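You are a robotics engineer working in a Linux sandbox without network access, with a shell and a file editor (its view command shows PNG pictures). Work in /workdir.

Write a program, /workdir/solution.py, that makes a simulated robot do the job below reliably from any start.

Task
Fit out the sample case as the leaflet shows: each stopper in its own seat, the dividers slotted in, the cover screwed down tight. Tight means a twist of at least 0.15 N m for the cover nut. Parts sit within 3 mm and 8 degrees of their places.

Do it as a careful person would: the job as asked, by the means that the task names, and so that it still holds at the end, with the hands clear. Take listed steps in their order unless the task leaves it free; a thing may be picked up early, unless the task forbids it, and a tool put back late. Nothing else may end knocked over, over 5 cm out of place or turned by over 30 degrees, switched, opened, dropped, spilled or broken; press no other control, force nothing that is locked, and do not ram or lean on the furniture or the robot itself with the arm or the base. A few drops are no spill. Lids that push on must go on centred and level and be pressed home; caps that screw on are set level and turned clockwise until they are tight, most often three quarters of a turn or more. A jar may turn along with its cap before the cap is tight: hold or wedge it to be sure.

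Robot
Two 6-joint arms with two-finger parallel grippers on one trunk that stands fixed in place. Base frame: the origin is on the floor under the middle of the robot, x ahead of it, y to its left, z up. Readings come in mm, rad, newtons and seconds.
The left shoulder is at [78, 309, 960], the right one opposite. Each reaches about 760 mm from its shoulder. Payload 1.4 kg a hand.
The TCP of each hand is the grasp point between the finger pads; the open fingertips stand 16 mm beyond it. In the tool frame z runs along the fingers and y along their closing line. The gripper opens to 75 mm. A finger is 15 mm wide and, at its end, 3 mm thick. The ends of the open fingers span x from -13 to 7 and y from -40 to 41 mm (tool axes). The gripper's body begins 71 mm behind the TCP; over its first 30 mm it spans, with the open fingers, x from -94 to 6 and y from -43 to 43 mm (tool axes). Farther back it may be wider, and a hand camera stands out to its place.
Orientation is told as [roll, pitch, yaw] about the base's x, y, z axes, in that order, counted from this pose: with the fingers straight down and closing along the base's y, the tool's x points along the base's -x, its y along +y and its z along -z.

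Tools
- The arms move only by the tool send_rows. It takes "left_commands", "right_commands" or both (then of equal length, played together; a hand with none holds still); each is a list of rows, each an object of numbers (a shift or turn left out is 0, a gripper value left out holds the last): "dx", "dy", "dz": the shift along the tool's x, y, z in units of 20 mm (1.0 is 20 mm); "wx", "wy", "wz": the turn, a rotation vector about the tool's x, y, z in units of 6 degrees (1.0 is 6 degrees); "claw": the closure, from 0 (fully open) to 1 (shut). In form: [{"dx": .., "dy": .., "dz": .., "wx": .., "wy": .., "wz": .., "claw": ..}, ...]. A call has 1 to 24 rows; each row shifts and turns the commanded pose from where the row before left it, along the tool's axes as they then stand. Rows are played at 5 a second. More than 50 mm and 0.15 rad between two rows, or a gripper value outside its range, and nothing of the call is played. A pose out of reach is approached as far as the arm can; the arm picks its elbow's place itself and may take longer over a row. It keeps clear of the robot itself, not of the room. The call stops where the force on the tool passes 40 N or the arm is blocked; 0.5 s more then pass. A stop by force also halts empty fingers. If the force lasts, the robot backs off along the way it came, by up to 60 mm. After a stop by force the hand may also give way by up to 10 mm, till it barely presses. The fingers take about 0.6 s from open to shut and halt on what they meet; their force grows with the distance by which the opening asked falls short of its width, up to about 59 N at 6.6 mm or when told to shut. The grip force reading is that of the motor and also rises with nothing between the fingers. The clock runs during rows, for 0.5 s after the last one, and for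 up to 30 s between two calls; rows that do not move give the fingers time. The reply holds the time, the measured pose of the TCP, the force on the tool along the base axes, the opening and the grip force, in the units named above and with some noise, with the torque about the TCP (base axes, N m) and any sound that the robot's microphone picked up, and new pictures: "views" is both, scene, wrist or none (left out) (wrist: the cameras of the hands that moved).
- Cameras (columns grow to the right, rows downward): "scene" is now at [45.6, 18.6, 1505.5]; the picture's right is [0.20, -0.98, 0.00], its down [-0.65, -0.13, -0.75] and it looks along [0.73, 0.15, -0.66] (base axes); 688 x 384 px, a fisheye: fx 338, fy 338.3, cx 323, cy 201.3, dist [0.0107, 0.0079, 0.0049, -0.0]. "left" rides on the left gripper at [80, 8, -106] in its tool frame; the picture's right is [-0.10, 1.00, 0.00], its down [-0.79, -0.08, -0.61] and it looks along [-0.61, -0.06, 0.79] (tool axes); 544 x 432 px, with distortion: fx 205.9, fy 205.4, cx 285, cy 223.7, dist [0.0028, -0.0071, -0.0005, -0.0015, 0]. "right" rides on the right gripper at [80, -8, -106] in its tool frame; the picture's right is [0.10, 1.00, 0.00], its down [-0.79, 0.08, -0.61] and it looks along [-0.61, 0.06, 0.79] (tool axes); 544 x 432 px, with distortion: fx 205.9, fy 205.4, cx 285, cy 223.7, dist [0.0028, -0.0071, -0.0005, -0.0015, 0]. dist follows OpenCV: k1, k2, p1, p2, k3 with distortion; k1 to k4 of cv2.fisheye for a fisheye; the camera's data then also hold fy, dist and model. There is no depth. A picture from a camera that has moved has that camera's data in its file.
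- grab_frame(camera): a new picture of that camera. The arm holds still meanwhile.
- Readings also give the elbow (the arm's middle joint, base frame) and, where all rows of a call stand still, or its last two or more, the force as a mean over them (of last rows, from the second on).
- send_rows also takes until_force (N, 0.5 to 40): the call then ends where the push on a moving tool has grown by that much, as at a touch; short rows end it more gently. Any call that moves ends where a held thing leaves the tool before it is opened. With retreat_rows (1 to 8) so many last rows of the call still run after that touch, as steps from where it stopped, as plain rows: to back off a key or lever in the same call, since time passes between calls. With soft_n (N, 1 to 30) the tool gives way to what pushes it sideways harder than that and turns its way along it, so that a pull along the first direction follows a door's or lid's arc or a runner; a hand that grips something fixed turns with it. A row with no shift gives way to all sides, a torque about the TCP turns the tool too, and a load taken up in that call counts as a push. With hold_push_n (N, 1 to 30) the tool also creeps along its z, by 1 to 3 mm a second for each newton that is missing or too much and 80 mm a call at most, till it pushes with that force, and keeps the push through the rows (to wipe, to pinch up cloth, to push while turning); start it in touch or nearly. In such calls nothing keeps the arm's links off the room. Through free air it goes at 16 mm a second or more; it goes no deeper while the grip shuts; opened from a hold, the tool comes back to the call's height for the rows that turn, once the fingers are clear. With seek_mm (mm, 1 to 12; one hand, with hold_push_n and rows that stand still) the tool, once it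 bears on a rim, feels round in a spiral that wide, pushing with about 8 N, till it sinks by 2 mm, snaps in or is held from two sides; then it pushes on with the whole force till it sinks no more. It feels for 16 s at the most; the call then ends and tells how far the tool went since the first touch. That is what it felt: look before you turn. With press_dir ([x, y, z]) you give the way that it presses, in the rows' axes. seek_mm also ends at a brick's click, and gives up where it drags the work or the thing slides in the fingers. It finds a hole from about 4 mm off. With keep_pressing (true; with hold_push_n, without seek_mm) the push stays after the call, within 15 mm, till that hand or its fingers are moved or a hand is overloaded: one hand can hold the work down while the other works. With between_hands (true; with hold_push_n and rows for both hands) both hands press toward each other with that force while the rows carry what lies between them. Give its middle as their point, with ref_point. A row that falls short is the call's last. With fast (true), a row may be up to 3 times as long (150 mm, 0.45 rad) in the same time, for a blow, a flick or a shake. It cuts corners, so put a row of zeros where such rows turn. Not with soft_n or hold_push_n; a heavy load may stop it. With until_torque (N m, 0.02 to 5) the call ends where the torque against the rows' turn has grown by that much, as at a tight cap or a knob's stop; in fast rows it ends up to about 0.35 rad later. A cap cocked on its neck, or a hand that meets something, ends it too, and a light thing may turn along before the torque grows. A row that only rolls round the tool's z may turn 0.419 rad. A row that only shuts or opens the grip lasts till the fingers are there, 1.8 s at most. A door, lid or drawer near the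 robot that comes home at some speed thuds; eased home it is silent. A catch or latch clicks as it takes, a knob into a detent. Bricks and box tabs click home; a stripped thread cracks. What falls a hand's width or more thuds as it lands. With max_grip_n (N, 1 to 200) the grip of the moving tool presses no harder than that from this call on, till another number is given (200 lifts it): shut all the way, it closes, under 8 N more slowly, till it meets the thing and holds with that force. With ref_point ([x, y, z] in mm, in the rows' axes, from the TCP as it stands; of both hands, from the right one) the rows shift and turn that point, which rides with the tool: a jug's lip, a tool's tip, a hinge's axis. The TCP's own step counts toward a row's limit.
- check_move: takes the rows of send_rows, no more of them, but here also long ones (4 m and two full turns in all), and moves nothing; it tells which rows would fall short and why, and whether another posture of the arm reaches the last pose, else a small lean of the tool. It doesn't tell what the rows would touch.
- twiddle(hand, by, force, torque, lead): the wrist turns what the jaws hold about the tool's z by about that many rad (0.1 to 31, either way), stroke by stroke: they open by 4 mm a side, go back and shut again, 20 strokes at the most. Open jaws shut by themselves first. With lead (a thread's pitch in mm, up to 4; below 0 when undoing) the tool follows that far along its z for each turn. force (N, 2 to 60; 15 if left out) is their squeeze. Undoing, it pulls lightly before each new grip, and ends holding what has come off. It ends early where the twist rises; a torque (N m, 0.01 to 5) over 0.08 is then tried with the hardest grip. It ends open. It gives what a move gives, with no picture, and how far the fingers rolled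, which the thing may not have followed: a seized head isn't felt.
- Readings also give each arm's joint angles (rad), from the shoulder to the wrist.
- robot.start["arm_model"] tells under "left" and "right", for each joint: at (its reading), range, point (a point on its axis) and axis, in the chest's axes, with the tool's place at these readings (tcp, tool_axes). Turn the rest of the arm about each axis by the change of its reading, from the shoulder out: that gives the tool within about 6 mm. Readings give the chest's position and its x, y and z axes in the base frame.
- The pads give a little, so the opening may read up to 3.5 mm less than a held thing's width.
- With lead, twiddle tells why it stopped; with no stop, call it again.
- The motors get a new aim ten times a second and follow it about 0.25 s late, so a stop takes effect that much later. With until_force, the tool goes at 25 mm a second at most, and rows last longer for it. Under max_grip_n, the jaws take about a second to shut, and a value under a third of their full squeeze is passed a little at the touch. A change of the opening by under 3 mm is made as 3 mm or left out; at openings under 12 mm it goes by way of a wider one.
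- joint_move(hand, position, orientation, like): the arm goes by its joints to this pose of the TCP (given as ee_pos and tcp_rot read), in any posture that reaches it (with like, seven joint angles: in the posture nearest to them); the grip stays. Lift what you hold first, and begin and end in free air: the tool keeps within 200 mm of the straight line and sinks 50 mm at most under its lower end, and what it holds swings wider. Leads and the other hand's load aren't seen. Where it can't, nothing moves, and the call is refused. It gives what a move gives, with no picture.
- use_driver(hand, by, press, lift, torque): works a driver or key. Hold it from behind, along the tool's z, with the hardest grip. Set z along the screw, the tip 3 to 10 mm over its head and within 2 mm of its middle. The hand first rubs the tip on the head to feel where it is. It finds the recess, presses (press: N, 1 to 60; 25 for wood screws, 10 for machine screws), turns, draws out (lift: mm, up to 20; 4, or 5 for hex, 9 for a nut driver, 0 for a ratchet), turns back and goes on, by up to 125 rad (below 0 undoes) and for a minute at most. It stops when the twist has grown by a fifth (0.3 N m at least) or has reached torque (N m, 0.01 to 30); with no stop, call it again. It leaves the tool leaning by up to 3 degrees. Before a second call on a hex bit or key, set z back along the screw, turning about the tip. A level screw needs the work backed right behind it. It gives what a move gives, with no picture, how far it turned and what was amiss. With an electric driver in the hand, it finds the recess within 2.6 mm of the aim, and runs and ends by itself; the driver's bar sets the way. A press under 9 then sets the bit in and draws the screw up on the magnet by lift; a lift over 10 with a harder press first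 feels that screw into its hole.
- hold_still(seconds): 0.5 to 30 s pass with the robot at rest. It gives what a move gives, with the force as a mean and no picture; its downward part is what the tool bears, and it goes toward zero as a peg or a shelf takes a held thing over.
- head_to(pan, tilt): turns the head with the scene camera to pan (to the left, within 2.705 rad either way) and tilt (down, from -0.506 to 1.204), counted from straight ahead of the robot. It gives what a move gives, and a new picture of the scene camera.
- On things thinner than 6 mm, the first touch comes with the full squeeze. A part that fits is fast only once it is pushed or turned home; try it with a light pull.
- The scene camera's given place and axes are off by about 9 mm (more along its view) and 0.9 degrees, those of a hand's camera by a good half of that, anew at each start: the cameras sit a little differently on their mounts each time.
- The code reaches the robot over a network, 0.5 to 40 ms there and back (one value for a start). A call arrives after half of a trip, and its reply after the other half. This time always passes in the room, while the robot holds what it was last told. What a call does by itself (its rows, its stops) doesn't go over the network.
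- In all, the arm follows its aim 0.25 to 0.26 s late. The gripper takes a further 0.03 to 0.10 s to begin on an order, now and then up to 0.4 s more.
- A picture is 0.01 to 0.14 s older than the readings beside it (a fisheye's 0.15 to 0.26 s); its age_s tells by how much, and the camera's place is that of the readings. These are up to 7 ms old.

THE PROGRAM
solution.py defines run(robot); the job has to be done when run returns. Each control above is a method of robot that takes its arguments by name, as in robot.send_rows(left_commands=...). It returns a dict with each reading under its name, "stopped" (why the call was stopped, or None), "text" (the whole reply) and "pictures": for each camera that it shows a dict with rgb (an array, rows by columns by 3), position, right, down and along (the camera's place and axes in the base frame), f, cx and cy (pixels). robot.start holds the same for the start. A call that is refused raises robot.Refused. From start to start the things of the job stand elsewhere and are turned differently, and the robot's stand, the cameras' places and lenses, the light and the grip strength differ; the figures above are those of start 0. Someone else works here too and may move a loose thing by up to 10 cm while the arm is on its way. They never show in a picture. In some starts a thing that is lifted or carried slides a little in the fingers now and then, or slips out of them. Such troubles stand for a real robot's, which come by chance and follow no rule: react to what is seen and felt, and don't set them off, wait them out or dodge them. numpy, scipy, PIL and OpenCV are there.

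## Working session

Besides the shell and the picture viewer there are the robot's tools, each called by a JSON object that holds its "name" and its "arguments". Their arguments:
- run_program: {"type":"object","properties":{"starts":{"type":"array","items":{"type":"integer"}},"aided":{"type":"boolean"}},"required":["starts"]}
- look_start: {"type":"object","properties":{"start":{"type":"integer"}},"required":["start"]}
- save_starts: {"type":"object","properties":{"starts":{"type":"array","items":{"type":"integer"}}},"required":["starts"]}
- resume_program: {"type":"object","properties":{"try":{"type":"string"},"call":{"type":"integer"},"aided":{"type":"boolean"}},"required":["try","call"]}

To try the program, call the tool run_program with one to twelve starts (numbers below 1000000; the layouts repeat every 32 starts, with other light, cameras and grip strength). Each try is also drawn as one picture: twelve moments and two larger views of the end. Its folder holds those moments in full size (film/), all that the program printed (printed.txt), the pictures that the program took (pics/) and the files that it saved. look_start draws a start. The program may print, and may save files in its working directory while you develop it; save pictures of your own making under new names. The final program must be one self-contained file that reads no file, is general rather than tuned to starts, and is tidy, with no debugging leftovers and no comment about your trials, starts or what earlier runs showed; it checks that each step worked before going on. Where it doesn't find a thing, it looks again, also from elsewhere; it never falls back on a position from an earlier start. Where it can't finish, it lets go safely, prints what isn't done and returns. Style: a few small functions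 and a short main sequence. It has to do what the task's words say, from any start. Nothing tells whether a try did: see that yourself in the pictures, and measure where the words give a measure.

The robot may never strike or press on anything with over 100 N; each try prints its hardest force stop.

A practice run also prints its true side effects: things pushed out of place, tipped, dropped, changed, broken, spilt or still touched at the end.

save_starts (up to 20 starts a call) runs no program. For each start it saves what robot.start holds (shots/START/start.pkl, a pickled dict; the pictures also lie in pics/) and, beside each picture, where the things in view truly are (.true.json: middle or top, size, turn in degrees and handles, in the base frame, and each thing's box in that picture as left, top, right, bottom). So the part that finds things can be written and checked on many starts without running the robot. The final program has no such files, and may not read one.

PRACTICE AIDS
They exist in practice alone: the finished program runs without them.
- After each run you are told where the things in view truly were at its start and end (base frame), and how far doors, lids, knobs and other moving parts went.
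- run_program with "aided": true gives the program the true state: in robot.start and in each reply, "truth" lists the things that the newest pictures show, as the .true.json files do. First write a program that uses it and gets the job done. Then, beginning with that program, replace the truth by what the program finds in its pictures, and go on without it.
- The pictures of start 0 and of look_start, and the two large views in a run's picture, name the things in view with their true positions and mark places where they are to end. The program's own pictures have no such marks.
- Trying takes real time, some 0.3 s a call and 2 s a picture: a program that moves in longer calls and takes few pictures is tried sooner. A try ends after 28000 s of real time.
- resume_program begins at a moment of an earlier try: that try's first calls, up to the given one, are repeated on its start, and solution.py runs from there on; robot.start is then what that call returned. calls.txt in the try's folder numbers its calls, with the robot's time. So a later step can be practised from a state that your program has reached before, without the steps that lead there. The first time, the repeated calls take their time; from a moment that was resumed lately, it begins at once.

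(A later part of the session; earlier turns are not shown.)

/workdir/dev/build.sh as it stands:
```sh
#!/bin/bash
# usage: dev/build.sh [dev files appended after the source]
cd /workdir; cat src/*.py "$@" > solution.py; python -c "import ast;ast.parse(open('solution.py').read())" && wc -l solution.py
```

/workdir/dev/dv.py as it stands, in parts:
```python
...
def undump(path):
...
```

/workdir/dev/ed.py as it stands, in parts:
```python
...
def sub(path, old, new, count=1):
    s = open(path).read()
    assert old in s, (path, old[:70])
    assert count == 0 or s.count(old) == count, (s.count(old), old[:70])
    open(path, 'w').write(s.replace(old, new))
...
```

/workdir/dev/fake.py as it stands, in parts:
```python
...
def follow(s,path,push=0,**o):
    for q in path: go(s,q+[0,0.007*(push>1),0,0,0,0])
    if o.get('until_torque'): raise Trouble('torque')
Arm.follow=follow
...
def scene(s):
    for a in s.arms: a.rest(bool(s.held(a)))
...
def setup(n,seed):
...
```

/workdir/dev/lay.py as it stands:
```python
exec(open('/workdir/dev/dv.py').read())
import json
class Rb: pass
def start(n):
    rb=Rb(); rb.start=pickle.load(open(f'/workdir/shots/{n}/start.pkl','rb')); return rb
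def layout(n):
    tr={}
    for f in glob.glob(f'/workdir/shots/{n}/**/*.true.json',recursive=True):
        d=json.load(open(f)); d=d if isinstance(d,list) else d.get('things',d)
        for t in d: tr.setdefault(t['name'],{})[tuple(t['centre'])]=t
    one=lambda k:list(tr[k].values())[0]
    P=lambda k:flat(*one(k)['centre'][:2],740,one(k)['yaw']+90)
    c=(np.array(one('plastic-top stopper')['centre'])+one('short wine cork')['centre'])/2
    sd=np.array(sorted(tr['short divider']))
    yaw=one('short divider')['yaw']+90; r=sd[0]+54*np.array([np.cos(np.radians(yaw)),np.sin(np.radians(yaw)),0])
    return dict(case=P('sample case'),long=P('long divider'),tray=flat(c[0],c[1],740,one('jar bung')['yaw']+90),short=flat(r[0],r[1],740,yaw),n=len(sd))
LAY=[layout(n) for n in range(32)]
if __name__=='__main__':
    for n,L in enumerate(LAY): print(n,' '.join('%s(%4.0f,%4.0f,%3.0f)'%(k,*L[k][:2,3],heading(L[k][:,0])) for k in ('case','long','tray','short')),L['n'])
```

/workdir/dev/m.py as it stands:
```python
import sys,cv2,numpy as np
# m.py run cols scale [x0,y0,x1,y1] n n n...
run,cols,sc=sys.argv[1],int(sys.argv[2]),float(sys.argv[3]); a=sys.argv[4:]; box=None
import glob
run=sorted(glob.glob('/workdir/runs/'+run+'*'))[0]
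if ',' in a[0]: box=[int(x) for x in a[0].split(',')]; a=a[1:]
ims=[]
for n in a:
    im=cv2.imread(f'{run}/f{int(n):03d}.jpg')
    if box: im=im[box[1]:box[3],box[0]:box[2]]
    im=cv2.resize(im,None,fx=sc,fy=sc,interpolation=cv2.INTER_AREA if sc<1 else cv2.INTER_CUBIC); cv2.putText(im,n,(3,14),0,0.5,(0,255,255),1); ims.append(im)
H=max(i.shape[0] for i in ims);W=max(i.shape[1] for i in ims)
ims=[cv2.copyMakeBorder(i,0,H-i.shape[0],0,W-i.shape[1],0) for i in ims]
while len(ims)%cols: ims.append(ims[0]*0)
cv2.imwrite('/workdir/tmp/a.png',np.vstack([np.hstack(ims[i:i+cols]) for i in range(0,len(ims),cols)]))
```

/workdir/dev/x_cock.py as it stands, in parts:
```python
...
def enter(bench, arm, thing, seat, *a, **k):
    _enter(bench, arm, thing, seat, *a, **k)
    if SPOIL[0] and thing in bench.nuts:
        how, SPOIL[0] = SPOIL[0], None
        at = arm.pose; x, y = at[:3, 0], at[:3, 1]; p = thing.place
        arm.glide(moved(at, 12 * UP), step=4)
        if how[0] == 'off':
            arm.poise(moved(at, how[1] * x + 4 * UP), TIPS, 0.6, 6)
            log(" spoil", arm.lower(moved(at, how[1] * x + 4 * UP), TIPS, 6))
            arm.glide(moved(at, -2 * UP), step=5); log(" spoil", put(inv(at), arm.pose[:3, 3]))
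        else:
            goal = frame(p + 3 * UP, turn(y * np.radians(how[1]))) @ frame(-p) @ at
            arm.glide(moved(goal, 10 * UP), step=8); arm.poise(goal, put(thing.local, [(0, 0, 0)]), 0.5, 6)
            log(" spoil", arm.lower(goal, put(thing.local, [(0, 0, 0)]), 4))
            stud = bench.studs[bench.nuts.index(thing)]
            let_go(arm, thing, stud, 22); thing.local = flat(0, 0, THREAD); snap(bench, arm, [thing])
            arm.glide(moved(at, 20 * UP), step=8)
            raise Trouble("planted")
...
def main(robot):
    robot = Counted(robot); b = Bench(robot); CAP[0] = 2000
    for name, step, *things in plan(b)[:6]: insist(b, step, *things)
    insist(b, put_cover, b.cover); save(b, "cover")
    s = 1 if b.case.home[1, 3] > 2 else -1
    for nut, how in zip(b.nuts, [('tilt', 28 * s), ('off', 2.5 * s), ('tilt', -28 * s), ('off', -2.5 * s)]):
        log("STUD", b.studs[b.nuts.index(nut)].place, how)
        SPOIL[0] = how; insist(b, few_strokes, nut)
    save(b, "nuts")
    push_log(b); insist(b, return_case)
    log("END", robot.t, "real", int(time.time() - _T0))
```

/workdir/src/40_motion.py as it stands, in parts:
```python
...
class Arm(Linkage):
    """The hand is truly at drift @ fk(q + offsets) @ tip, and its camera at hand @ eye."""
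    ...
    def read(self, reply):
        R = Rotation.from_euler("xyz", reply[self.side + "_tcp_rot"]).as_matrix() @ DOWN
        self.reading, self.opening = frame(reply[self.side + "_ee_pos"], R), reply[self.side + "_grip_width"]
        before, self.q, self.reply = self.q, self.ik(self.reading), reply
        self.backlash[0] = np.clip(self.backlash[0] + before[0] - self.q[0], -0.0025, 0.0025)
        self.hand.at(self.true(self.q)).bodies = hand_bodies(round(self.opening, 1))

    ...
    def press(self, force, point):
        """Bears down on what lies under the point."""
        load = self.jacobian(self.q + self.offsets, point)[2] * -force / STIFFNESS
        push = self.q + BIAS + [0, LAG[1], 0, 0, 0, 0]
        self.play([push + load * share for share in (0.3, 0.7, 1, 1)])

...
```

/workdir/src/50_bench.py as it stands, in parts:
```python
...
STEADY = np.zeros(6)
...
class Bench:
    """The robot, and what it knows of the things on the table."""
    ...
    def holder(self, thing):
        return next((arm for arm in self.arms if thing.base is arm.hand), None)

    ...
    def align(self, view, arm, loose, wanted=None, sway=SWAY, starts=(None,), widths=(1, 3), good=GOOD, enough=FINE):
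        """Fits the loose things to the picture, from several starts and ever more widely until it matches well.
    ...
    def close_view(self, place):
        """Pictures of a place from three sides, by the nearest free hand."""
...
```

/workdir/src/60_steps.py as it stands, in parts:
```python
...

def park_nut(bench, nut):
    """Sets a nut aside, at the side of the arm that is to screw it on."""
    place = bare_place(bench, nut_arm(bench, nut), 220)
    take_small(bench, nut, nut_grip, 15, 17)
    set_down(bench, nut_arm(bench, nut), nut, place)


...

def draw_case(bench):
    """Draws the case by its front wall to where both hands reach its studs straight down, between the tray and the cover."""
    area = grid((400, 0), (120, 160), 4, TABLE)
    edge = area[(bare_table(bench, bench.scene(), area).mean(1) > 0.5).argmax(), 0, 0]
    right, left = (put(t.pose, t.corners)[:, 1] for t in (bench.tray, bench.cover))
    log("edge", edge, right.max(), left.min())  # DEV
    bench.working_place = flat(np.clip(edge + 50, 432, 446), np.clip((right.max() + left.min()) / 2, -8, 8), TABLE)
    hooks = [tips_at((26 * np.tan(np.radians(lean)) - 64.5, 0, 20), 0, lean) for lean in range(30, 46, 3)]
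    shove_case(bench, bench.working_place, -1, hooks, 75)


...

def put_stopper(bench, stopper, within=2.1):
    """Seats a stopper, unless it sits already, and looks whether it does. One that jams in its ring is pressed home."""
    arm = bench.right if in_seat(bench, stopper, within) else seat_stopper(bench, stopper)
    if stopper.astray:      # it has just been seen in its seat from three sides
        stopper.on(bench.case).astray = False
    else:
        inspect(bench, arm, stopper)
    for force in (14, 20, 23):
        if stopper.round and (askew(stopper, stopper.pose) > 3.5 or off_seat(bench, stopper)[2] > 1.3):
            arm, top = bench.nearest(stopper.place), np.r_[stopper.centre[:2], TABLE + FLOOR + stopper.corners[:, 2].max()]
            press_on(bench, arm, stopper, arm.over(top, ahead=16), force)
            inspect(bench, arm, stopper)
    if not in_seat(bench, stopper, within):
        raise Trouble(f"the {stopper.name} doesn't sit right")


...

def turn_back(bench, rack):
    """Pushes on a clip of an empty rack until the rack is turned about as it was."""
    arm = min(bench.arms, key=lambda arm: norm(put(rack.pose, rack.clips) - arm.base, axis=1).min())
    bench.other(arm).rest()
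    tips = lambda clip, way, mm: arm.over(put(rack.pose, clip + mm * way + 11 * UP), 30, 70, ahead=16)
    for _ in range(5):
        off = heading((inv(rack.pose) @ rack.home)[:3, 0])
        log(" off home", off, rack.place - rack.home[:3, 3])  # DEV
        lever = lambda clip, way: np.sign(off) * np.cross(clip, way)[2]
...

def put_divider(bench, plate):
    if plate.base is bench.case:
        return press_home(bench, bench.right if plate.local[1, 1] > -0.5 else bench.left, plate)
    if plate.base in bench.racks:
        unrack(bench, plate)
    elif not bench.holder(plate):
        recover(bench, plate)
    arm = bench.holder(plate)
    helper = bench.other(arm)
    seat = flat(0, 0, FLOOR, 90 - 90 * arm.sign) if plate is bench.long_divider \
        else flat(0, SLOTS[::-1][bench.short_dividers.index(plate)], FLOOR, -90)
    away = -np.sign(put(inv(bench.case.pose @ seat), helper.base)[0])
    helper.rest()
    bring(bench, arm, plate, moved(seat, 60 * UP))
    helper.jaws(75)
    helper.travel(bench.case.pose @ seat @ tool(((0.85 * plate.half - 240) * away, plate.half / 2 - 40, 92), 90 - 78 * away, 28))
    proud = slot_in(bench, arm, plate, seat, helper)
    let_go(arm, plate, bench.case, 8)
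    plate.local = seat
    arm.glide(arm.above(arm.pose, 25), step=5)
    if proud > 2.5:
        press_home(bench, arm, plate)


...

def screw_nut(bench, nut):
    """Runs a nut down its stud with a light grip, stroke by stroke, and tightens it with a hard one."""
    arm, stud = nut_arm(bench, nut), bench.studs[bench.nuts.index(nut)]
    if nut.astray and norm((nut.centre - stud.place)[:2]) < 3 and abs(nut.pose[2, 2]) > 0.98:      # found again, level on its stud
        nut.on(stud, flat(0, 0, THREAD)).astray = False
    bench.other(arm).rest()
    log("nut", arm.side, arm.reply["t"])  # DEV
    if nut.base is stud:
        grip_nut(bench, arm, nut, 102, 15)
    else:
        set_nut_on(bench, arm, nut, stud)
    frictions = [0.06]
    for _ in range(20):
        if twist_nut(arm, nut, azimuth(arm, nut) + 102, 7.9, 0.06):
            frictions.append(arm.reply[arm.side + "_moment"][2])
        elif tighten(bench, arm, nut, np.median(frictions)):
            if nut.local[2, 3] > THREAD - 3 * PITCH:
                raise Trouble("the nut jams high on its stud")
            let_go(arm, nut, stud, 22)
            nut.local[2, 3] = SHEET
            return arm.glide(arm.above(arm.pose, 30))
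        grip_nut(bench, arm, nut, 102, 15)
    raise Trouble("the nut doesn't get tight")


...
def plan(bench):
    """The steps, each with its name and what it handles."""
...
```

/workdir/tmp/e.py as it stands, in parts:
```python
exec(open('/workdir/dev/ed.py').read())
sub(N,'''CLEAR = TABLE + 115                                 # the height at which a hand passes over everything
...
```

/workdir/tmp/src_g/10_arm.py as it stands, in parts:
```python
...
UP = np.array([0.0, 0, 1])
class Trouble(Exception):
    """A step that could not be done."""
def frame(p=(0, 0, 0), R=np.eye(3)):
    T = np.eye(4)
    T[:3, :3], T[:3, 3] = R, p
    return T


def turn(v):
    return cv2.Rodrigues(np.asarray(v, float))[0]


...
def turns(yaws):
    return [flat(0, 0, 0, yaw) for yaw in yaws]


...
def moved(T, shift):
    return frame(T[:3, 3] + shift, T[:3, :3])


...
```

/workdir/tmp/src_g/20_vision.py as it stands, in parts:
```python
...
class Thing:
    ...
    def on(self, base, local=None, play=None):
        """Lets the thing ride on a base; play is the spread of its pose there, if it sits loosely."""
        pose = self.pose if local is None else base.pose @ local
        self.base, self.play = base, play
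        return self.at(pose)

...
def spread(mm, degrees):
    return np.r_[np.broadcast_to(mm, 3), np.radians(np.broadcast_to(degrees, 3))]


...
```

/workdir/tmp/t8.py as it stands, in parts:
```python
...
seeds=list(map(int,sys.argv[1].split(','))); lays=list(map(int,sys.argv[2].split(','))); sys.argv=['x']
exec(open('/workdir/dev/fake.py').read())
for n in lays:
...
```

```bash
cd /workdir && python - <<'E'
exec(open('/workdir/dev/ed.py').read())
F='/workdir/dev/x_cock.py'
sub(F,"[('tilt', 28 * s), ('off', 2.5 * s), ('tilt', -28 * s), ('off', -2.5 * s)]","[('tilt', -17), ('off', 2.5 * s), ('tilt', -23), ('off', -2.5 * s)]")
sub(F,"""            stud = bench.studs[bench.nuts.index(thing)]
""","""            stud = bench.studs[bench.nuts.index(thing)]; arm.press(3, thing.place)
""")
sub(F,"goal = frame(p + 3 * UP,","goal = frame(np.r_[bench.studs[bench.nuts.index(thing)].place[:2], p[2] + 3],")
E
dev/build.sh dev/hooks.py dev/x_cock.py
cat > dev/fuzz.py <<'E'
# ideal robot with one Trouble thrown at a random motion of each step. usage: fuzz.py seed n n ..
exec(open('/workdir/dev/fake.py').read())
import io, contextlib
insist=globals().get('_insist',insist); trouble=lambda b:None
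Arm.read_=Arm.read
COUNT=[0]; AT=[-1]; WHERE=['']
def wrap(name):
    f=getattr(Arm,name)
    def g(s,*a,**k):
        COUNT[0]+=1
        if COUNT[0]==AT[0]:
            if name=='follow' and not k.get('until_torque'): f(s,a[0][:rng.integers(len(a[0]))+1])
            WHERE[0]='>'.join(x.name for x in traceback.extract_stack()[2:-1]); raise Trouble('FUZZ')
        return f(s,*a,**k)
    setattr(Arm,name,g)
for m in ('follow','poise','lower'): wrap(m)
def again(b,*things):
    b.scene()
    for t in things:
        if t in b.small_things and t.base not in b.studs or t in b.parts and not t.base:
            if b.holder(t): raise RuntimeError('looking for held')
            t.on(None).astray=True; b.close_view(t.place)
Bench.look_again=again; Views=lambda v:None
SPAN={'park_nut':8,'draw_case':5,'put_stopper':14,'put_divider':22,'turn_back':5,'put_cover':12,'screw_nut':14,'return_case':5}
for n in map(int,sys.argv[2:]):
    Arm.read=Arm.read_; b=setup(n,int(sys.argv[1])); out=[]; rng=np.random.default_rng(int(sys.argv[1])*77+n)
    Arm.read=lambda s,r:None; b.robot.hold_still=lambda **k:None
    for name,step,*things in plan(b)[1:]:
        if 'checked' in name: continue
        COUNT[0]=0; AT[0]=rng.integers(1,SPAN[step.__name__]+1); YMAX[0]=0
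        with contextlib.redirect_stdout(io.StringIO()) as o:
            try: ok=insist(b,step,*things)
            except Exception as e: ok=False; print('Trouble',traceback.format_exc()[-500:].replace('\n',' '))
        lines=[l for l in o.getvalue().split('\n') if l.startswith('Trouble') and 'FUZZ' not in l]
        if lines or YMAX[0]>600: out.append('\n   %s %s y%.0f [%s] %d x %s'%('ok' if ok else 'FAIL',name,YMAX[0],WHERE[0],len(lines),lines[:1]))
        if not ok: break
    print(n,''.join(out),flush=True)
E
export OMP_NUM_THREADS=1; (timeout 3000 python dev/fuzz.py 1 0 1 2 3 4 5 6 7 8 9 10 11 12 13 14 15 > tmp/f1.txt 2>&1 &) ; (timeout 3000 python dev/fuzz.py 2 16 17 18 19 20 21 22 23 24 25 26 27 28 29 30 31 > tmp/f2.txt 2>&1 &); sleep 90; cat tmp/f1.txt tmp/f2.txt; head -3 dev/lay.py dev/dv.py
```

```text
2255 solution.py
0 
1 
2 
3 
4 
5 
6 
7 
8 
9 
10 
11 
12 
13 
14 
15 
16 
17 
18 
19 
20 
21 
22 
23 
24 
25 
26 
27 
28 
29 
30 
31 
==> dev/lay.py <==
exec(open('/workdir/dev/dv.py').read())
import json
class Rb: pass

==> dev/dv.py <==
import glob,pickle,sys,time
import numpy as np
np.set_printoptions(suppress=True,precision=2,linewidth=200)
```

```bash
cd /workdir && sed -i "s/        if not ok: break/        HITS.append(o.getvalue().count('FUZZ'))\n        if not ok: break/; s/^COUNT=\[0\];/HITS=[]; COUNT=[0];/; s/    print(n,''.join(out),flush=True)/    if out: print(n,''.join(out),flush=True)\nprint('hits',sum(HITS),'of',len(HITS))/" dev/fuzz.py; export OMP_NUM_THREADS=1; (for s in 3 4 5; do python dev/fuzz.py $s $(seq 0 31); done > tmp/f1.txt 2>&1 &) ; for s in 6 7 8; do python dev/fuzz.py $s $(seq 0 31); done 2>&1 | cut -c1-400; sleep 10; cut -c1-400 tmp/f1.txt
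```

```text
hits 32 of 32
hits 32 of 32
hits 32 of 32
hits 32 of 32
hits 32 of 32
hits 32 of 32
```

{"name": "run_program", "arguments": {"starts": [30,37,33,57]}}

```text
start 30: the program ran to its end; ended at 943 s after 732 calls; force stops 0; side effects: none; picture: runs/055_start30/film.png
truly, at the start (base frame, mm): sample case middle [582.0, 1.0, 770.0], turned -95.0 degrees; long wine cork middle [458.0, -391.0, 760.0], turned -84.0 degrees; natural wine cork middle [441.0, -239.0, 760.0], turned -84.0 degrees; fat sparkling cork middle [464.0, -442.0, 763.0], turned -84.0 degrees; dark granule cork middle [447.0, -290.0, 759.0], turned -84.0 degrees; short wine cork middle [452.0, -341.0, 759.0], turned -84.0 degrees; plastic-top stopper middle [524.0, -332.0, 764.0], turned -84.0 degrees; wood-top stopper middle [535.0, -434.0, 765.0], turned -84.0 degrees; jar bung middle [512.0, -231.0, 760.0], turned -84.0 degrees; metal-top stopper middle [518.0, -282.0, 764.0], turned -84.0 degrees; tapered flask cork middle [530.0, -383.0, 764.0], turned -84.0 degrees; long divider middle [709.0, 10.0, 766.0], turned -90.0 degrees; short divider middle [626.0, -283.0, 766.0], turned -75.0 degrees; short divider middle [661.0, -274.0, 766.0], turned -75.0 degrees; short divider middle [695.0, -265.0, 766.0], turned -75.0 degrees; short divider middle [730.0, -255.0, 766.0], turned -75.0 degrees
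truly, at the end (base frame, mm): sample case middle [562.0, 0.0, 770.0], turned -96.0 degrees; long wine cork middle [459.0, -391.0, 761.0], turned -84.0 degrees; natural wine cork middle [442.0, -239.0, 760.0], turned -84.0 degrees; fat sparkling cork middle [464.0, -442.0, 763.0], turned -84.0 degrees; dark granule cork middle [447.0, -290.0, 760.0], turned -84.0 degrees; short wine cork middle [453.0, -341.0, 759.0], turned -84.0 degrees; plastic-top stopper middle [525.0, -333.0, 764.0], turned -84.0 degrees; wood-top stopper middle [536.0, -434.0, 765.0], turned -84.0 degrees; jar bung middle [513.0, -231.0, 760.0], turned -84.0 degrees; metal-top stopper middle [519.0, -282.0, 764.0], turned -84.0 degrees; tapered flask cork middle [530.0, -383.0, 764.0], turned -84.0 degrees; long divider middle [709.0, 10.0, 766.0], turned -90.0 degrees; short divider middle [626.0, -283.0, 766.0], turned -75.0 degrees; short divider middle [661.0, -274.0, 766.0], turned -75.0 degrees; short divider middle [695.0, -265.0, 766.0], turned -75.0 degrees; short divider middle [730.0, -255.0, 766.0], turned -75.0 degrees
Trouble: the cover nut isn't where it was.
Trouble: planted.
Trouble: the nut isn't level on its stud.
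Trouble: the nut has given way in the fingers.
Trouble: planted.
Trouble: the nut isn't level on its stud.

start 37: the program ran to its end; ended at 1276 s after 968 calls; force stops 0; side effects: none; picture: runs/055_start37/film.png
truly, at the start (base frame, mm): sample case middle [601.0, 17.0, 770.0], turned -88.0 degrees; long wine cork middle [480.0, -358.0, 760.0], turned -94.0 degrees; natural wine cork middle [491.0, -206.0, 760.0], turned -94.0 degrees; fat sparkling cork middle [476.0, -409.0, 763.0], turned -94.0 degrees; dark granule cork middle [487.0, -257.0, 759.0], turned -94.0 degrees; short wine cork middle [484.0, -308.0, 759.0], turned -94.0 degrees; plastic-top stopper middle [555.0, -313.0, 764.0], turned -94.0 degrees; wood-top stopper middle [548.0, -415.0, 765.0], turned -94.0 degrees; jar bung middle [563.0, -211.0, 760.0], turned -94.0 degrees; metal-top stopper middle [559.0, -262.0, 764.0], turned -94.0 degrees; tapered flask cork middle [552.0, -364.0, 764.0], turned -94.0 degrees; long divider middle [740.0, 25.0, 766.0], turned -98.0 degrees; short divider middle [670.0, -311.0, 766.0], turned -57.0 degrees; short divider middle [701.0, -291.0, 766.0], turned -57.0 degrees; short divider middle [731.0, -272.0, 766.0], turned -57.0 degrees; short divider middle [761.0, -252.0, 766.0], turned -57.0 degrees
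truly, at the end (base frame, mm): sample case middle [575.0, -7.0, 770.0], turned -128.0 degrees; long wine cork middle [480.0, -358.0, 761.0], turned -94.0 degrees; natural wine cork middle [491.0, -206.0, 760.0], turned -94.0 degrees; fat sparkling cork middle [476.0, -409.0, 763.0], turned -94.0 degrees; dark granule cork middle [487.0, -257.0, 760.0], turned -94.0 degrees; short wine cork middle [484.0, -308.0, 759.0], turned -94.0 degrees; plastic-top stopper middle [556.0, -313.0, 764.0], turned -94.0 degrees; wood-top stopper middle [548.0, -415.0, 765.0], turned -94.0 degrees; jar bung middle [563.0, -211.0, 760.0], turned -94.0 degrees; metal-top stopper middle [559.0, -262.0, 764.0], turned -94.0 degrees; tapered flask cork middle [552.0, -364.0, 764.0], turned -94.0 degrees; long divider middle [745.0, 24.0, 766.0], turned -102.0 degrees; short divider middle [670.0, -311.0, 766.0], turned -57.0 degrees; short divider middle [701.0, -291.0, 766.0], turned -57.0 degrees; short divider middle [731.0, -272.0, 766.0], turned -57.0 degrees; short divider middle [761.0, -252.0, 766.0], turned -57.0 degrees
Trouble: planted.
Trouble: the nut isn't level on its stud.
Trouble: planted.
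Trouble: the nut isn't level on its stud.
Trouble: the nut isn't level on its stud.
Trouble: the nut isn't level on its stud.
Trouble: the nut isn't level on its stud.
Trouble: the nut isn't level on its stud.
Trouble: the nut isn't level on its stud.
Trouble: the nut has given way in the fingers.
Trouble: the fingers didn't get the cover nut.
Trouble: the case isn't where it was.

start 33: the program ran to its end; ended at 854 s after 631 calls; force stops 0; side effects: none; picture: runs/055_start33/film.png
truly, at the start (base frame, mm): sample case middle [584.0, -11.0, 770.0], turned -97.0 degrees; long wine cork middle [466.0, -424.0, 760.0], turned -80.0 degrees; natural wine cork middle [440.0, -273.0, 760.0], turned -80.0 degrees; fat sparkling cork middle [475.0, -474.0, 763.0], turned -80.0 degrees; dark granule cork middle [448.0, -324.0, 759.0], turned -80.0 degrees; short wine cork middle [457.0, -374.0, 759.0], turned -80.0 degrees; plastic-top stopper middle [528.0, -361.0, 764.0], turned -80.0 degrees; wood-top stopper middle [546.0, -462.0, 765.0], turned -80.0 degrees; jar bung middle [510.0, -261.0, 760.0], turned -80.0 degrees; metal-top stopper middle [519.0, -311.0, 764.0], turned -80.0 degrees; tapered flask cork middle [537.0, -412.0, 764.0], turned -80.0 degrees; long divider middle [739.0, 5.0, 766.0], turned -88.0 degrees; short divider middle [653.0, -319.0, 766.0], turned -66.0 degrees; short divider middle [686.0, -305.0, 766.0], turned -66.0 degrees; short divider middle [719.0, -290.0, 766.0], turned -66.0 degrees; short divider middle [751.0, -275.0, 766.0], turned -66.0 degrees
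truly, at the end (base frame, mm): sample case middle [565.0, -14.0, 770.0], turned -98.0 degrees; long wine cork middle [466.0, -424.0, 760.0], turned -80.0 degrees; natural wine cork middle [440.0, -273.0, 760.0], turned -80.0 degrees; fat sparkling cork middle [475.0, -474.0, 763.0], turned -80.0 degrees; dark granule cork middle [448.0, -324.0, 759.0], turned -80.0 degrees; short wine cork middle [457.0, -374.0, 759.0], turned -80.0 degrees; plastic-top stopper middle [528.0, -361.0, 764.0], turned -80.0 degrees; wood-top stopper middle [546.0, -462.0, 765.0], turned -80.0 degrees; jar bung middle [510.0, -261.0, 760.0], turned -80.0 degrees; metal-top stopper middle [519.0, -311.0, 764.0], turned -80.0 degrees; tapered flask cork middle [537.0, -412.0, 764.0], turned -80.0 degrees; long divider middle [739.0, 5.0, 766.0], turned -88.0 degrees; short divider middle [653.0, -319.0, 766.0], turned -66.0 degrees; short divider middle [686.0, -305.0, 766.0], turned -66.0 degrees; short divider middle [719.0, -290.0, 766.0], turned -66.0 degrees; short divider middle [751.0, -275.0, 766.0], turned -66.0 degrees
Trouble: planted.
Trouble: planted.
Trouble: the right arm was stopped: stopped in row 11 (right hand): the held thing left the tool; the commanded pose is now the measured one.
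The cover nut has fallen out of the fingers.
Trouble: the fingers didn't get the cover nut.
Trouble: the nut has given way in the fingers.

start 57: the program ran to its end; ended at 1072 s after 830 calls; force stops 0; side effects: none; picture: runs/055_start57/film.png
truly, at the start (base frame, mm): sample case middle [594.0, -5.0, 770.0], turned -84.0 degrees; long wine cork middle [446.0, -413.0, 760.0], turned -98.0 degrees; natural wine cork middle [466.0, -262.0, 760.0], turned -98.0 degrees; fat sparkling cork middle [439.0, -464.0, 763.0], turned -98.0 degrees; dark granule cork middle [460.0, -312.0, 759.0], turned -98.0 degrees; short wine cork middle [453.0, -363.0, 759.0], turned -98.0 degrees; plastic-top stopper middle [524.0, -372.0, 764.0], turned -98.0 degrees; wood-top stopper middle [511.0, -473.0, 765.0], turned -98.0 degrees; jar bung middle [538.0, -271.0, 760.0], turned -98.0 degrees; metal-top stopper middle [531.0, -322.0, 764.0], turned -98.0 degrees; tapered flask cork middle [517.0, -423.0, 764.0], turned -98.0 degrees; long divider middle [748.0, 0.0, 766.0], turned -94.0 degrees; short divider middle [657.0, -272.0, 766.0], turned -80.0 degrees; short divider middle [693.0, -266.0, 766.0], turned -80.0 degrees; short divider middle [728.0, -260.0, 766.0], turned -80.0 degrees; short divider middle [764.0, -254.0, 766.0], turned -80.0 degrees
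truly, at the end (base frame, mm): sample case middle [572.0, -4.0, 770.0], turned -85.0 degrees; long wine cork middle [446.0, -413.0, 760.0], turned -98.0 degrees; natural wine cork middle [466.0, -262.0, 760.0], turned -98.0 degrees; fat sparkling cork middle [439.0, -464.0, 763.0], turned -98.0 degrees; dark granule cork middle [460.0, -312.0, 759.0], turned -98.0 degrees; short wine cork middle [453.0, -363.0, 759.0], turned -98.0 degrees; plastic-top stopper middle [524.0, -372.0, 764.0], turned -98.0 degrees; wood-top stopper middle [511.0, -473.0, 765.0], turned -98.0 degrees; jar bung middle [538.0, -271.0, 760.0], turned -98.0 degrees; metal-top stopper middle [531.0, -322.0, 764.0], turned -98.0 degrees; tapered flask cork middle [517.0, -423.0, 764.0], turned -98.0 degrees; long divider middle [748.0, 0.0, 766.0], turned -94.0 degrees; short divider middle [657.0, -272.0, 766.0], turned -80.0 degrees; short divider middle [693.0, -266.0, 766.0], turned -80.0 degrees; short divider middle [728.0, -260.0, 766.0], turned -80.0 degrees; short divider middle [764.0, -254.0, 766.0], turned -80.0 degrees
Trouble: the left arm was stopped: stopped in row 5 (left hand): the held thing left the tool; the commanded pose is now the measured one.
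The cover nut has fallen out of the fingers.
Trouble: the left arm was stopped: stopped in row 8 (left hand): the held thing left the tool; the commanded pose is now the measured one.
The cover nut has fallen out of the fingers.
Trouble: planted.
Trouble: the nut isn't level on its stud.
Trouble: planted.
Trouble: the nut isn't level on its stud.
Trouble: the nut has given way in the fingers.
```

```bash
cd /workdir && cat dev/dv.py | cut -c1-200 | head -20; for s in 30 37 33 57; do awk '/STEP return_case/{n=1} n' runs/055_start$s/log.txt | grep -v "  m \|nudge\|poise\|trouble \|SAVED\|spot\|hints\|no save" | head -32 | cut -c1-130; echo; done;  awk '/TROUBLE planted/{n++} n==2' runs/055_start37/log.txt | grep -v "  m \|nudge\|poise\|fit case\|trouble left\|trouble scene\|SAVED\|spot\|hints\|again" | awk '!/ fit /{if(p)print p; print; p=""} / fit /{p=$0}' | head -50 | cut -c1-130
```

```text
import glob,pickle,sys,time
import numpy as np
np.set_printoptions(suppress=True,precision=2,linewidth=200)
for f in sorted(glob.glob('/workdir/src/*.py')): exec(compile(open(f).read(),f,'exec'))
def draw(view,things,wanted,k=2,box=None,gamma=0.8,flip=True):
    im=cv2.resize((255*(view.rgb[:,:,::-1]/255)**gamma).astype(np.uint8),None,fx=k,fy=k,interpolation=cv2.INTER_CUBIC)
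    P=view.outlines(things,wanted,3.0)[0]
    for u in view.pixels(P): cv2.circle(im,tuple(np.int32((u+.5)*k*16-8)),int(14),(255,255,0),-1,cv2.LINE_AA,4)
    if box: im=im[int(box[1]*k):int(box[3]*k),int(box[0]*k):int(box[2]*k)]
    return im[::-1,::-1].copy() if flip else im
def sheet(ims,cols,out='/workdir/tmp/a.png'):
    H=max(i.shape[0] for i in ims);W=max(i.shape[1] for i in ims)
    ims=[cv2.copyMakeBorder(i,0,H-i.shape[0],0,W-i.shape[1],0) for i in ims]
    while len(ims)%cols: ims.append(ims[0]*0)
    cv2.imwrite(out,np.vstack([np.hstack(ims[i:i+cols]) for i in range(0,len(ims),cols)]))
def log(*a): pass
def show(*a): pass
def dump(*a): pass
def catalogue():
    st = make_stoppers()
STEP return_case 920.00 call 719 real 1076
  tips [398.14   4.87 846.47] goal [399.77   5.35 847.63] [-2.0, 1.2, -0.6] 933.40
  [301] fit case 0.82 n=330
  tips [398.52   4.56 795.15] goal [401.56   7.47 797.63] [-0.4, 0.0, 1.1] 935.10
  tips [528.69   4.11 791.92] goal [541.93   6.6  797.63] [-5.7, 2.5, 0.5] 939.40
  [302] fit case 0.82 n=255
case [541.51   4.65 740.  ] -5.22 left [ 0.59  0.   -0.81] [542.29   3.49 733.68]
  tips [545.91   5.72 793.  ] goal [558.3    6.6  797.63] [-6.9, 2.6, 2.5] 941.10
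  [303] fit case 0.77 n=254
case [558.67   5.72 740.  ] -5.17 left [ 0.59  0.   -0.81] [559.9    5.19 734.85]
  tips [531.36  10.72 855.28] goal [528.8    8.42 857.63] [-0.2, 0.4, -1.6] 943.50
END 943.50 real 1105

STEP return_case 1235.20 call 942 real 1380
  tips [387.88  -6.01 848.77] goal [387.46  -8.56 847.63] [0.0, 1.9, -0.4] 1248.50
  [459] fit case 0.72 n=334
  [460] fit case 0.73 n=334
  tips [390.79  -8.12 795.3 ] goal [396.12  -7.06 797.63] [-0.2, -0.3, 1.3] 1250.30
  tips [563.02  -1.26 796.53] goal [566.57  -3.8  797.63] [-1.1, 1.1, 1.3] 1255.50
  [461] fit case 0.06 n=267
  [462] fit case 0.13 n=294
  [463] fit case 0.07 n=212
  [464] fit case 0.13 n=210
  [465] fit case 0.10 n=221
  [466] fit case 0.12 n=222
  [467] fit case 0.10 n=194
  [468] fit case 0.08 n=257
TROUBLE the case isn't where it was 1255.50
  tips [300.88 482.17 935.14] goal [302.22 481.67 934.24] [-0.1, -0.2, -1.9] 1266.00
  [472] fit case 0.83 n=162
  again case [577.61 -26.36 740.  ] -40.32
  tips [556.46  -5.75 850.13] goal [554.73  -6.94 847.63] [-2.1, 1.6, 0.1] 1272.50
  [473] fit case 0.80 n=330
  tips [557.67  -7.05 796.89] goal [559.54  -8.35 797.63] [0.0, 1.4, 0.9] 1274.20
  tips [560.25  -9.34 853.36] goal [559.54  -8.35 857.63] [0.5, 0.6, -0.9] 1276.10
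END 1276.10 real 1423

STEP return_case 830.70 call 618 real 877
  tips [398.3   -4.91 847.88] goal [400.75  -5.41 847.63] [-0.9, 1.4, -0.8] 843.90
  [242] fit case 0.80 n=334
  tips [402.31  -8.01 796.97] goal [403.15  -7.02 797.63] [-0.1, 0.2, 0.7] 845.80
  tips [528.9   -3.24 791.79] goal [543.88   0.95 797.63] [-6.2, 2.8, 2.0] 850.10
  [243] fit case 0.78 n=232
case [541.74  -4.72 740.  ] -7.14 left [ 0.59  0.   -0.81] [542.6   -4.38 733.58]
  tips [549.21  -1.59 793.54] goal [561.93   0.95 797.63] [-6.7, 2.3, 2.0] 852.00
  [244] fit case 0.79 n=234
case [562.11  -3.69 740.  ] -7.16 left [ 0.59  0.   -0.81] [562.85  -2.86 735.32]
  tips [536.18   3.6  855.15] goal [532.35   0.05 857.63] [0.4, 0.2, -2.1] 854.30
END 854.30 real 900

STEP return_case 1048.60 call 817 real 1107
  tips [400.72   8.67 848.01] goal [404.08   8.36 847.63] [-2.2, 0.8, -0.5] 1061.50
  [330] fit case 0.60 n=301
  [331] fit case 0.70 n=296
  tips [404.7    6.52 794.76] goal [407.43   5.86 797.63] [-0.4, -0.1, 1.4] 1063.30
  tips [556.95  -8.47 792.26] goal [571.07  -5.81 797.63] [-7.4, 3.2, 0.3] 1068.20
  [332] fit case 0.76 n=246
case [570.88  -5.17 740.  ] 4.95 left [ 0.59  0.   -0.81] [570.85  -6.34 734.12]
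  tips [572.01  -7.59 794.55] goal [587.16  -5.81 797.63] [-8.6, 4.4, 1.6] 1069.90
  [333] fit case 0.75 n=244
case [586.1   -4.14 740.  ] 4.74 left [ 0.59  0.   -0.81] [585.75  -5.4  736.38]
  tips [557.86  -1.94 853.8 ] goal [556.2   -6.62 857.63] [-0.4, 0.8, -2.5] 1072.00
END 1072.00 real 1137

TROUBLE planted 609.00
  [166] trouble right 46.20
 pose [0.  0.  9.4] 0.00 False
  [169] fit cover nut 0.34 n=40
TROUBLE the nut isn't level on its stud 628.00
  [172] trouble right 48.20
  [188] fit cover nut 0.62 n=92
  gain 0.10 0.63 [ 484.15 -166.93  794.86] [ 0.02 -0.06  1.  ]
  [203] fit cover nut 0.71 n=95
  gain 0.17 0.71 [ 485.16 -166.93  795.01] [-0.11 -0.03  0.99]
  [208] fit cover nut 0.57 n=31
 pose [-8.23 -3.58  8.61] 6.79 True
  [211] fit cover nut 0.76 n=42
 gripped 24.10 [ 0.11  0.19 -1.28]
  [222] fit cover nut 0.75 n=28
 entered 3.34
  [231] fit cover nut 0.77 n=28
 entered 3.11
  [243] fit cover nut 0.79 n=30
 entered 3.07
  [255] fit cover nut 0.75 n=25
 entered 2.41
  [271] fit cover nut 0.87 n=25
 entered -3.80
 seated [-1.21 -0.2   0.16]
  [280] fit cover nut 0.93 n=30
 level 0.91 0.95 [-1.16 -0.11 10.2 ]
 t98:0.01
  [282] fit cover nut 0.54 n=41
TROUBLE the nut isn't level on its stud 846.30
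  [285] trouble right 48.20
  [300] fit cover nut 0.88 n=89
  gain 0.08 0.88 [ 469.51 -169.64  791.17] [0.01 0.02 1.  ]
  [303] fit cover nut 0.91 n=26
 pose [-0.16 -0.24  3.14] 1.36 True
  [305] fit cover nut 0.48 n=40
TROUBLE the nut isn't level on its stud 885.40
  [308] trouble right 48.00
  [323] fit cover nut 0.87 n=88
  gain 0.08 0.87 [ 469.4  -169.61  791.13] [-0.  0.  1.]
  [326] fit cover nut 0.93 n=26
 pose [-0.01 -0.15  3.04] 0.32 True
  [328] fit cover nut 0.49 n=40
TROUBLE the nut isn't level on its stud 924.20
  [331] trouble right 48.00
  [346] fit cover nut 0.86 n=90
  gain 0.08 0.86 [ 469.38 -169.78  791.22] [0.01 0.01 1.  ]
  [350] fit cover nut 0.93 n=26
 pose [-0.2  -0.19  3.11] 1.03 True
  [352] fit cover nut 0.45 n=40
```

```bash
cd /workdir && grep "again case" runs/055_start37/log.txt; awk '/TROUBLE planted/{n++} n==2' runs/055_start37/log.txt | grep " pose\|TROUBLE\|^ t[0-9]" | tail -12; python dev/m.py 055_start37 4 1 320,240,720,640 169 208 211 222 255 280 282 303 305 328 459 461
```

```text
  again case [430.84  -3.13 740.  ] 1.10
  again case [430.83  -3.07 740.  ] 1.06
  again case [433.    -3.98 740.  ] 1.51
  again case [433.12  -3.76 740.  ] 1.63
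  again case [419.27  -6.29 740.  ] -2.75
  again case [420.28  -6.14 740.  ] -2.01
  again case [420.38  -6.1  740.  ] -2.01
  again case [420.08  -6.03 740.  ] -2.10
  again case [420.37  -6.12 740.  ] -1.97
  again case [419.62  -6.48 740.  ] -2.39
  again case [420.79  -6.39 740.  ] -1.90
  again case [577.61 -26.36 740.  ] -40.32
TROUBLE the nut isn't level on its stud 963.20
 pose [-0.15 -0.14  3.11] 1.05 True
TROUBLE the nut isn't level on its stud 1002.30
 pose [-0.1  -0.18  3.06] 0.54 True
 t202:0.02
 pose [ 136.31 -345.94  -46.4 ] 0.00 False
TROUBLE the nut has given way in the fingers 1106.60
 pose [  67.9  -343.83  -46.28] 1.13 True
TROUBLE the fingers didn't get the cover nut 1156.30
 pose [ 136.04 -332.17  -46.37] 0.23 True
 t102:0.08
TROUBLE the case isn't where it was 1255.50
```

View /workdir/tmp/a.png

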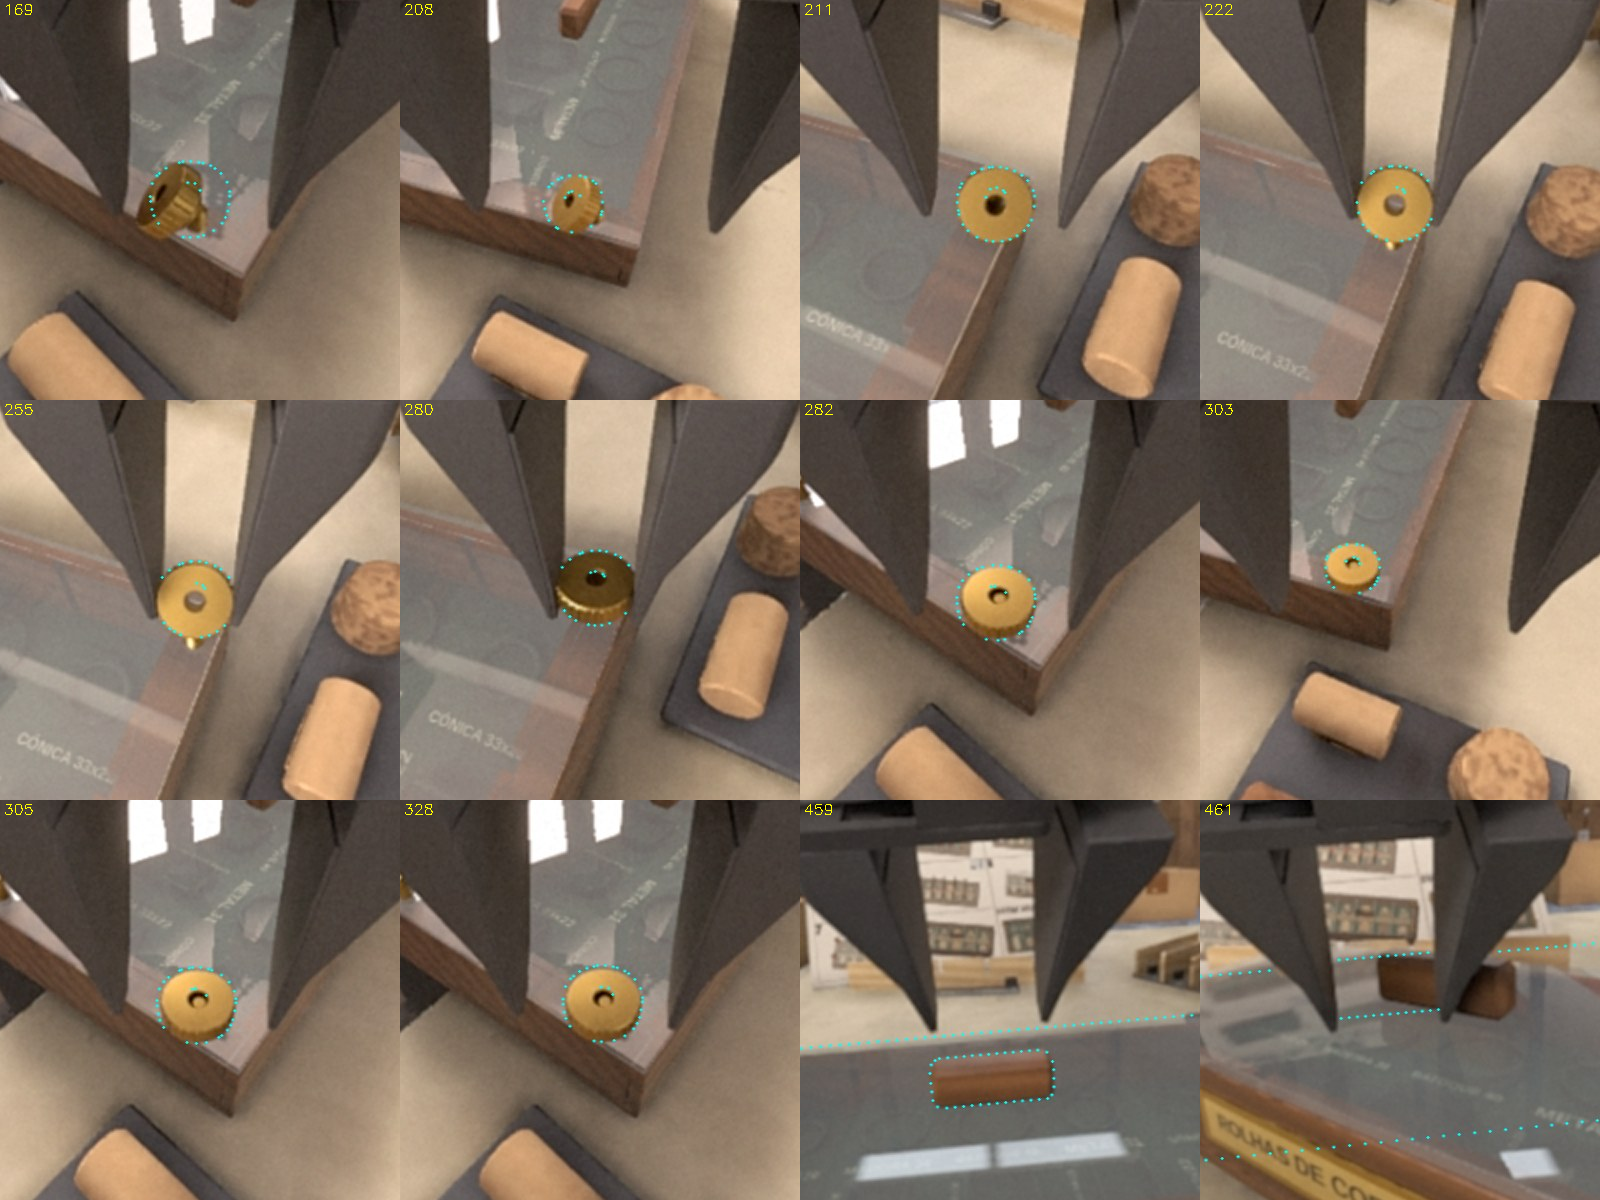

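```bash
cd /workdir && ls runs/055_start37/d*.pkl | sed 's/.*\///' | tr '\n' ' '; sed -n 20,60p dev/dv.py | cut -c1-220; grep -l "d%03d\|d\*\.pkl\|'pic'" dev/*.py tmp/*.py | head; grep -n "def spot" -A32 src/20_vision.py | cut -c1-190
```

```text
d087.pkl d093.pkl d094.pkl d096.pkl d104.pkl d106.pkl d108.pkl d112.pkl d113.pkl d114.pkl d116.pkl d169.pkl d175.pkl d180.pkl d188.pkl d192.pkl d203.pkl d273.pkl d282.pkl d288.pkl d290.pkl d305.pkl d311.pkl d316.pkl d328.pkl d334.pkl d339.pkl d352.pkl     st = make_stoppers()
    L = [make_table(), make_tray(), make_case(st), make_stud(), make_cover(), make_nut(), make_long_divider(), make_short_divider(),
         make_rack("long rack", (18, 70), 60, (0,)), make_rack("short rack", (72, 55), 45, RACK_PLACES), *st]
    return {t.name: t for t in L}
CAT = None
def undump(path):
    import copy
    global CAT
    CAT = CAT or catalogue()
    d = pickle.load(open(path, 'rb')); T = []
    for name, base, local, pose in d['things']:
        t = Thing('hand', hand_bodies(round(d['w'] or 40, 1))) if name == 'hand' else copy.copy(CAT[name])
        T.append(t)
    for t, (name, base, local, pose) in zip(T, d['things']):
        t.base, t.local = (T[base], local) if base >= 0 else (None, pose)
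        if name == 'cover' and base >= 0 and T[base].name == 'case': t.bodies = make_cover('haze').bodies
    v = View(d['pic'], d['cam']) if isinstance(d['pic'], dict) else View(d['pic'][0], d['cam'][0]) if len(d['pic']) == 1 else Views([View(*a) for a in zip(d['pic'], d['cam'])])
    hands = [t for t in T if t.name == 'hand']
    hand = min(hands, key=lambda h: norm(h.place - v.pose[:3, 3])) if hands else None
    return v, T, {T[k]: s for k, s in d['loose'].items()}, [T[k] for k in d['wanted']], hand, d['sway']
dev/b1.py
dev/cal.py
dev/dv.py
dev/e8.py
dev/hooks.py
dev/s2.py
tmp/c1.py
tmp/c2.py
tmp/c3.py
tmp/c5.py
353:def spot(view, things, thing, centre, half, stances, z=TABLE, count=1):
354-    """The places in an area at which a thing best explains the colours: for each, its poses with their gains, the best first."""
355-    size = max(norm(put(inv(thing.pose) @ t.pose, t.corners), axis=1).max() for t in things if t.rides(thing)) + 30
356-    step, poses = min(size / 22, 5.0), [flat(*centre[:2], z) @ stance for stance in stances]
357-    patch, area = grid(centre, size, step, z), grid(centre, np.add(half, size), step, z)
358-    scores, found = np.mean([gains(part, things, thing, poses, patch, area) for part in view.parts], 0), []
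359-    places = area[len(patch) // 2:, len(patch) // 2:][:scores.shape[1], :scores.shape[2]].reshape(-1, 3)
360-    scores = scores.reshape(len(poses), -1)
361-    for _ in range(count):
362-        near = np.flatnonzero(norm(places - places[scores.max(0).argmax()], axis=1) < 24)
363-        own = [(row.max(), flat(*places[near[row.argmax()]]) @ stance) for row, stance in zip(scores[:, near], stances)]
364-        found.append(sorted(own, key=lambda option: -option[0]))
365-        scores[:, near] = -1
366-    return found
```

```bash
cd /workdir && cat > tmp/q.py <<'E'
exec(open('/workdir/dev/dv.py').read())
class Bn(Bench):
    def __init__(s): pass
for f in ['055_start37/d188','055_start37/d203','055_start37/d290','055_start37/d116']+[p[5:-4] for r in (30,57) for p in sorted(glob.glob('runs/055_start%d/d*.pkl'%r))[::3]]:
    v,T,loose,wanted,hand,sway=undump('runs/'+f+'.pkl')
    if len(v.parts)<2 or not loose: continue
    t=next(iter(loose))
    if t.name!='cover nut': continue
    b=Bn(); b.things=T; loose={t:spread(4,9-9*t.spin)}
    seen=b.align(v,None,loose,sway=STEADY,widths=[1],good=.2,enough=1); seen=b.align(v,None,loose,sway=STEADY,widths=(.4,.8),good=seen) or seen
    a=(seen,t.place.copy(),t.pose[:3,2].copy()); t0=time.time()
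    if seen<.4: continue
    leaning=[frame(t.centre,turn(0.6*R[:3,0]))@moved(t.pose,-t.centre) for R in turns(range(0,360,60))]
    s2=b.align(v,None,loose,sway=STEADY,starts=leaning,widths=[1],good=0.1,enough=1)
    s3=b.align(v,None,loose,sway=STEADY,widths=(.4,.8),good=s2) or s2
    print(f,'%.2f'%a[0],*a[1:],'-> %.2f %.2f'%(s2,s3),t.place,t.pose[:3,2],'%.1fs'%(time.time()-t0))
E
OMP_NUM_THREADS=1 python tmp/q.py
```

```text
055_start37/d188 0.64 [ 483.61 -167.16  795.74] [ 0.02 -0.04  1.  ] -> 0.87 0.87 [ 489.28 -165.14  796.9 ] [-0.68 -0.28  0.68] 0.4s
055_start37/d203 0.76 [ 485.29 -166.9   795.2 ] [-0.15 -0.04  0.99] -> 0.88 0.92 [ 489.65 -165.16  796.93] [-0.71 -0.27  0.65] 0.4s
```

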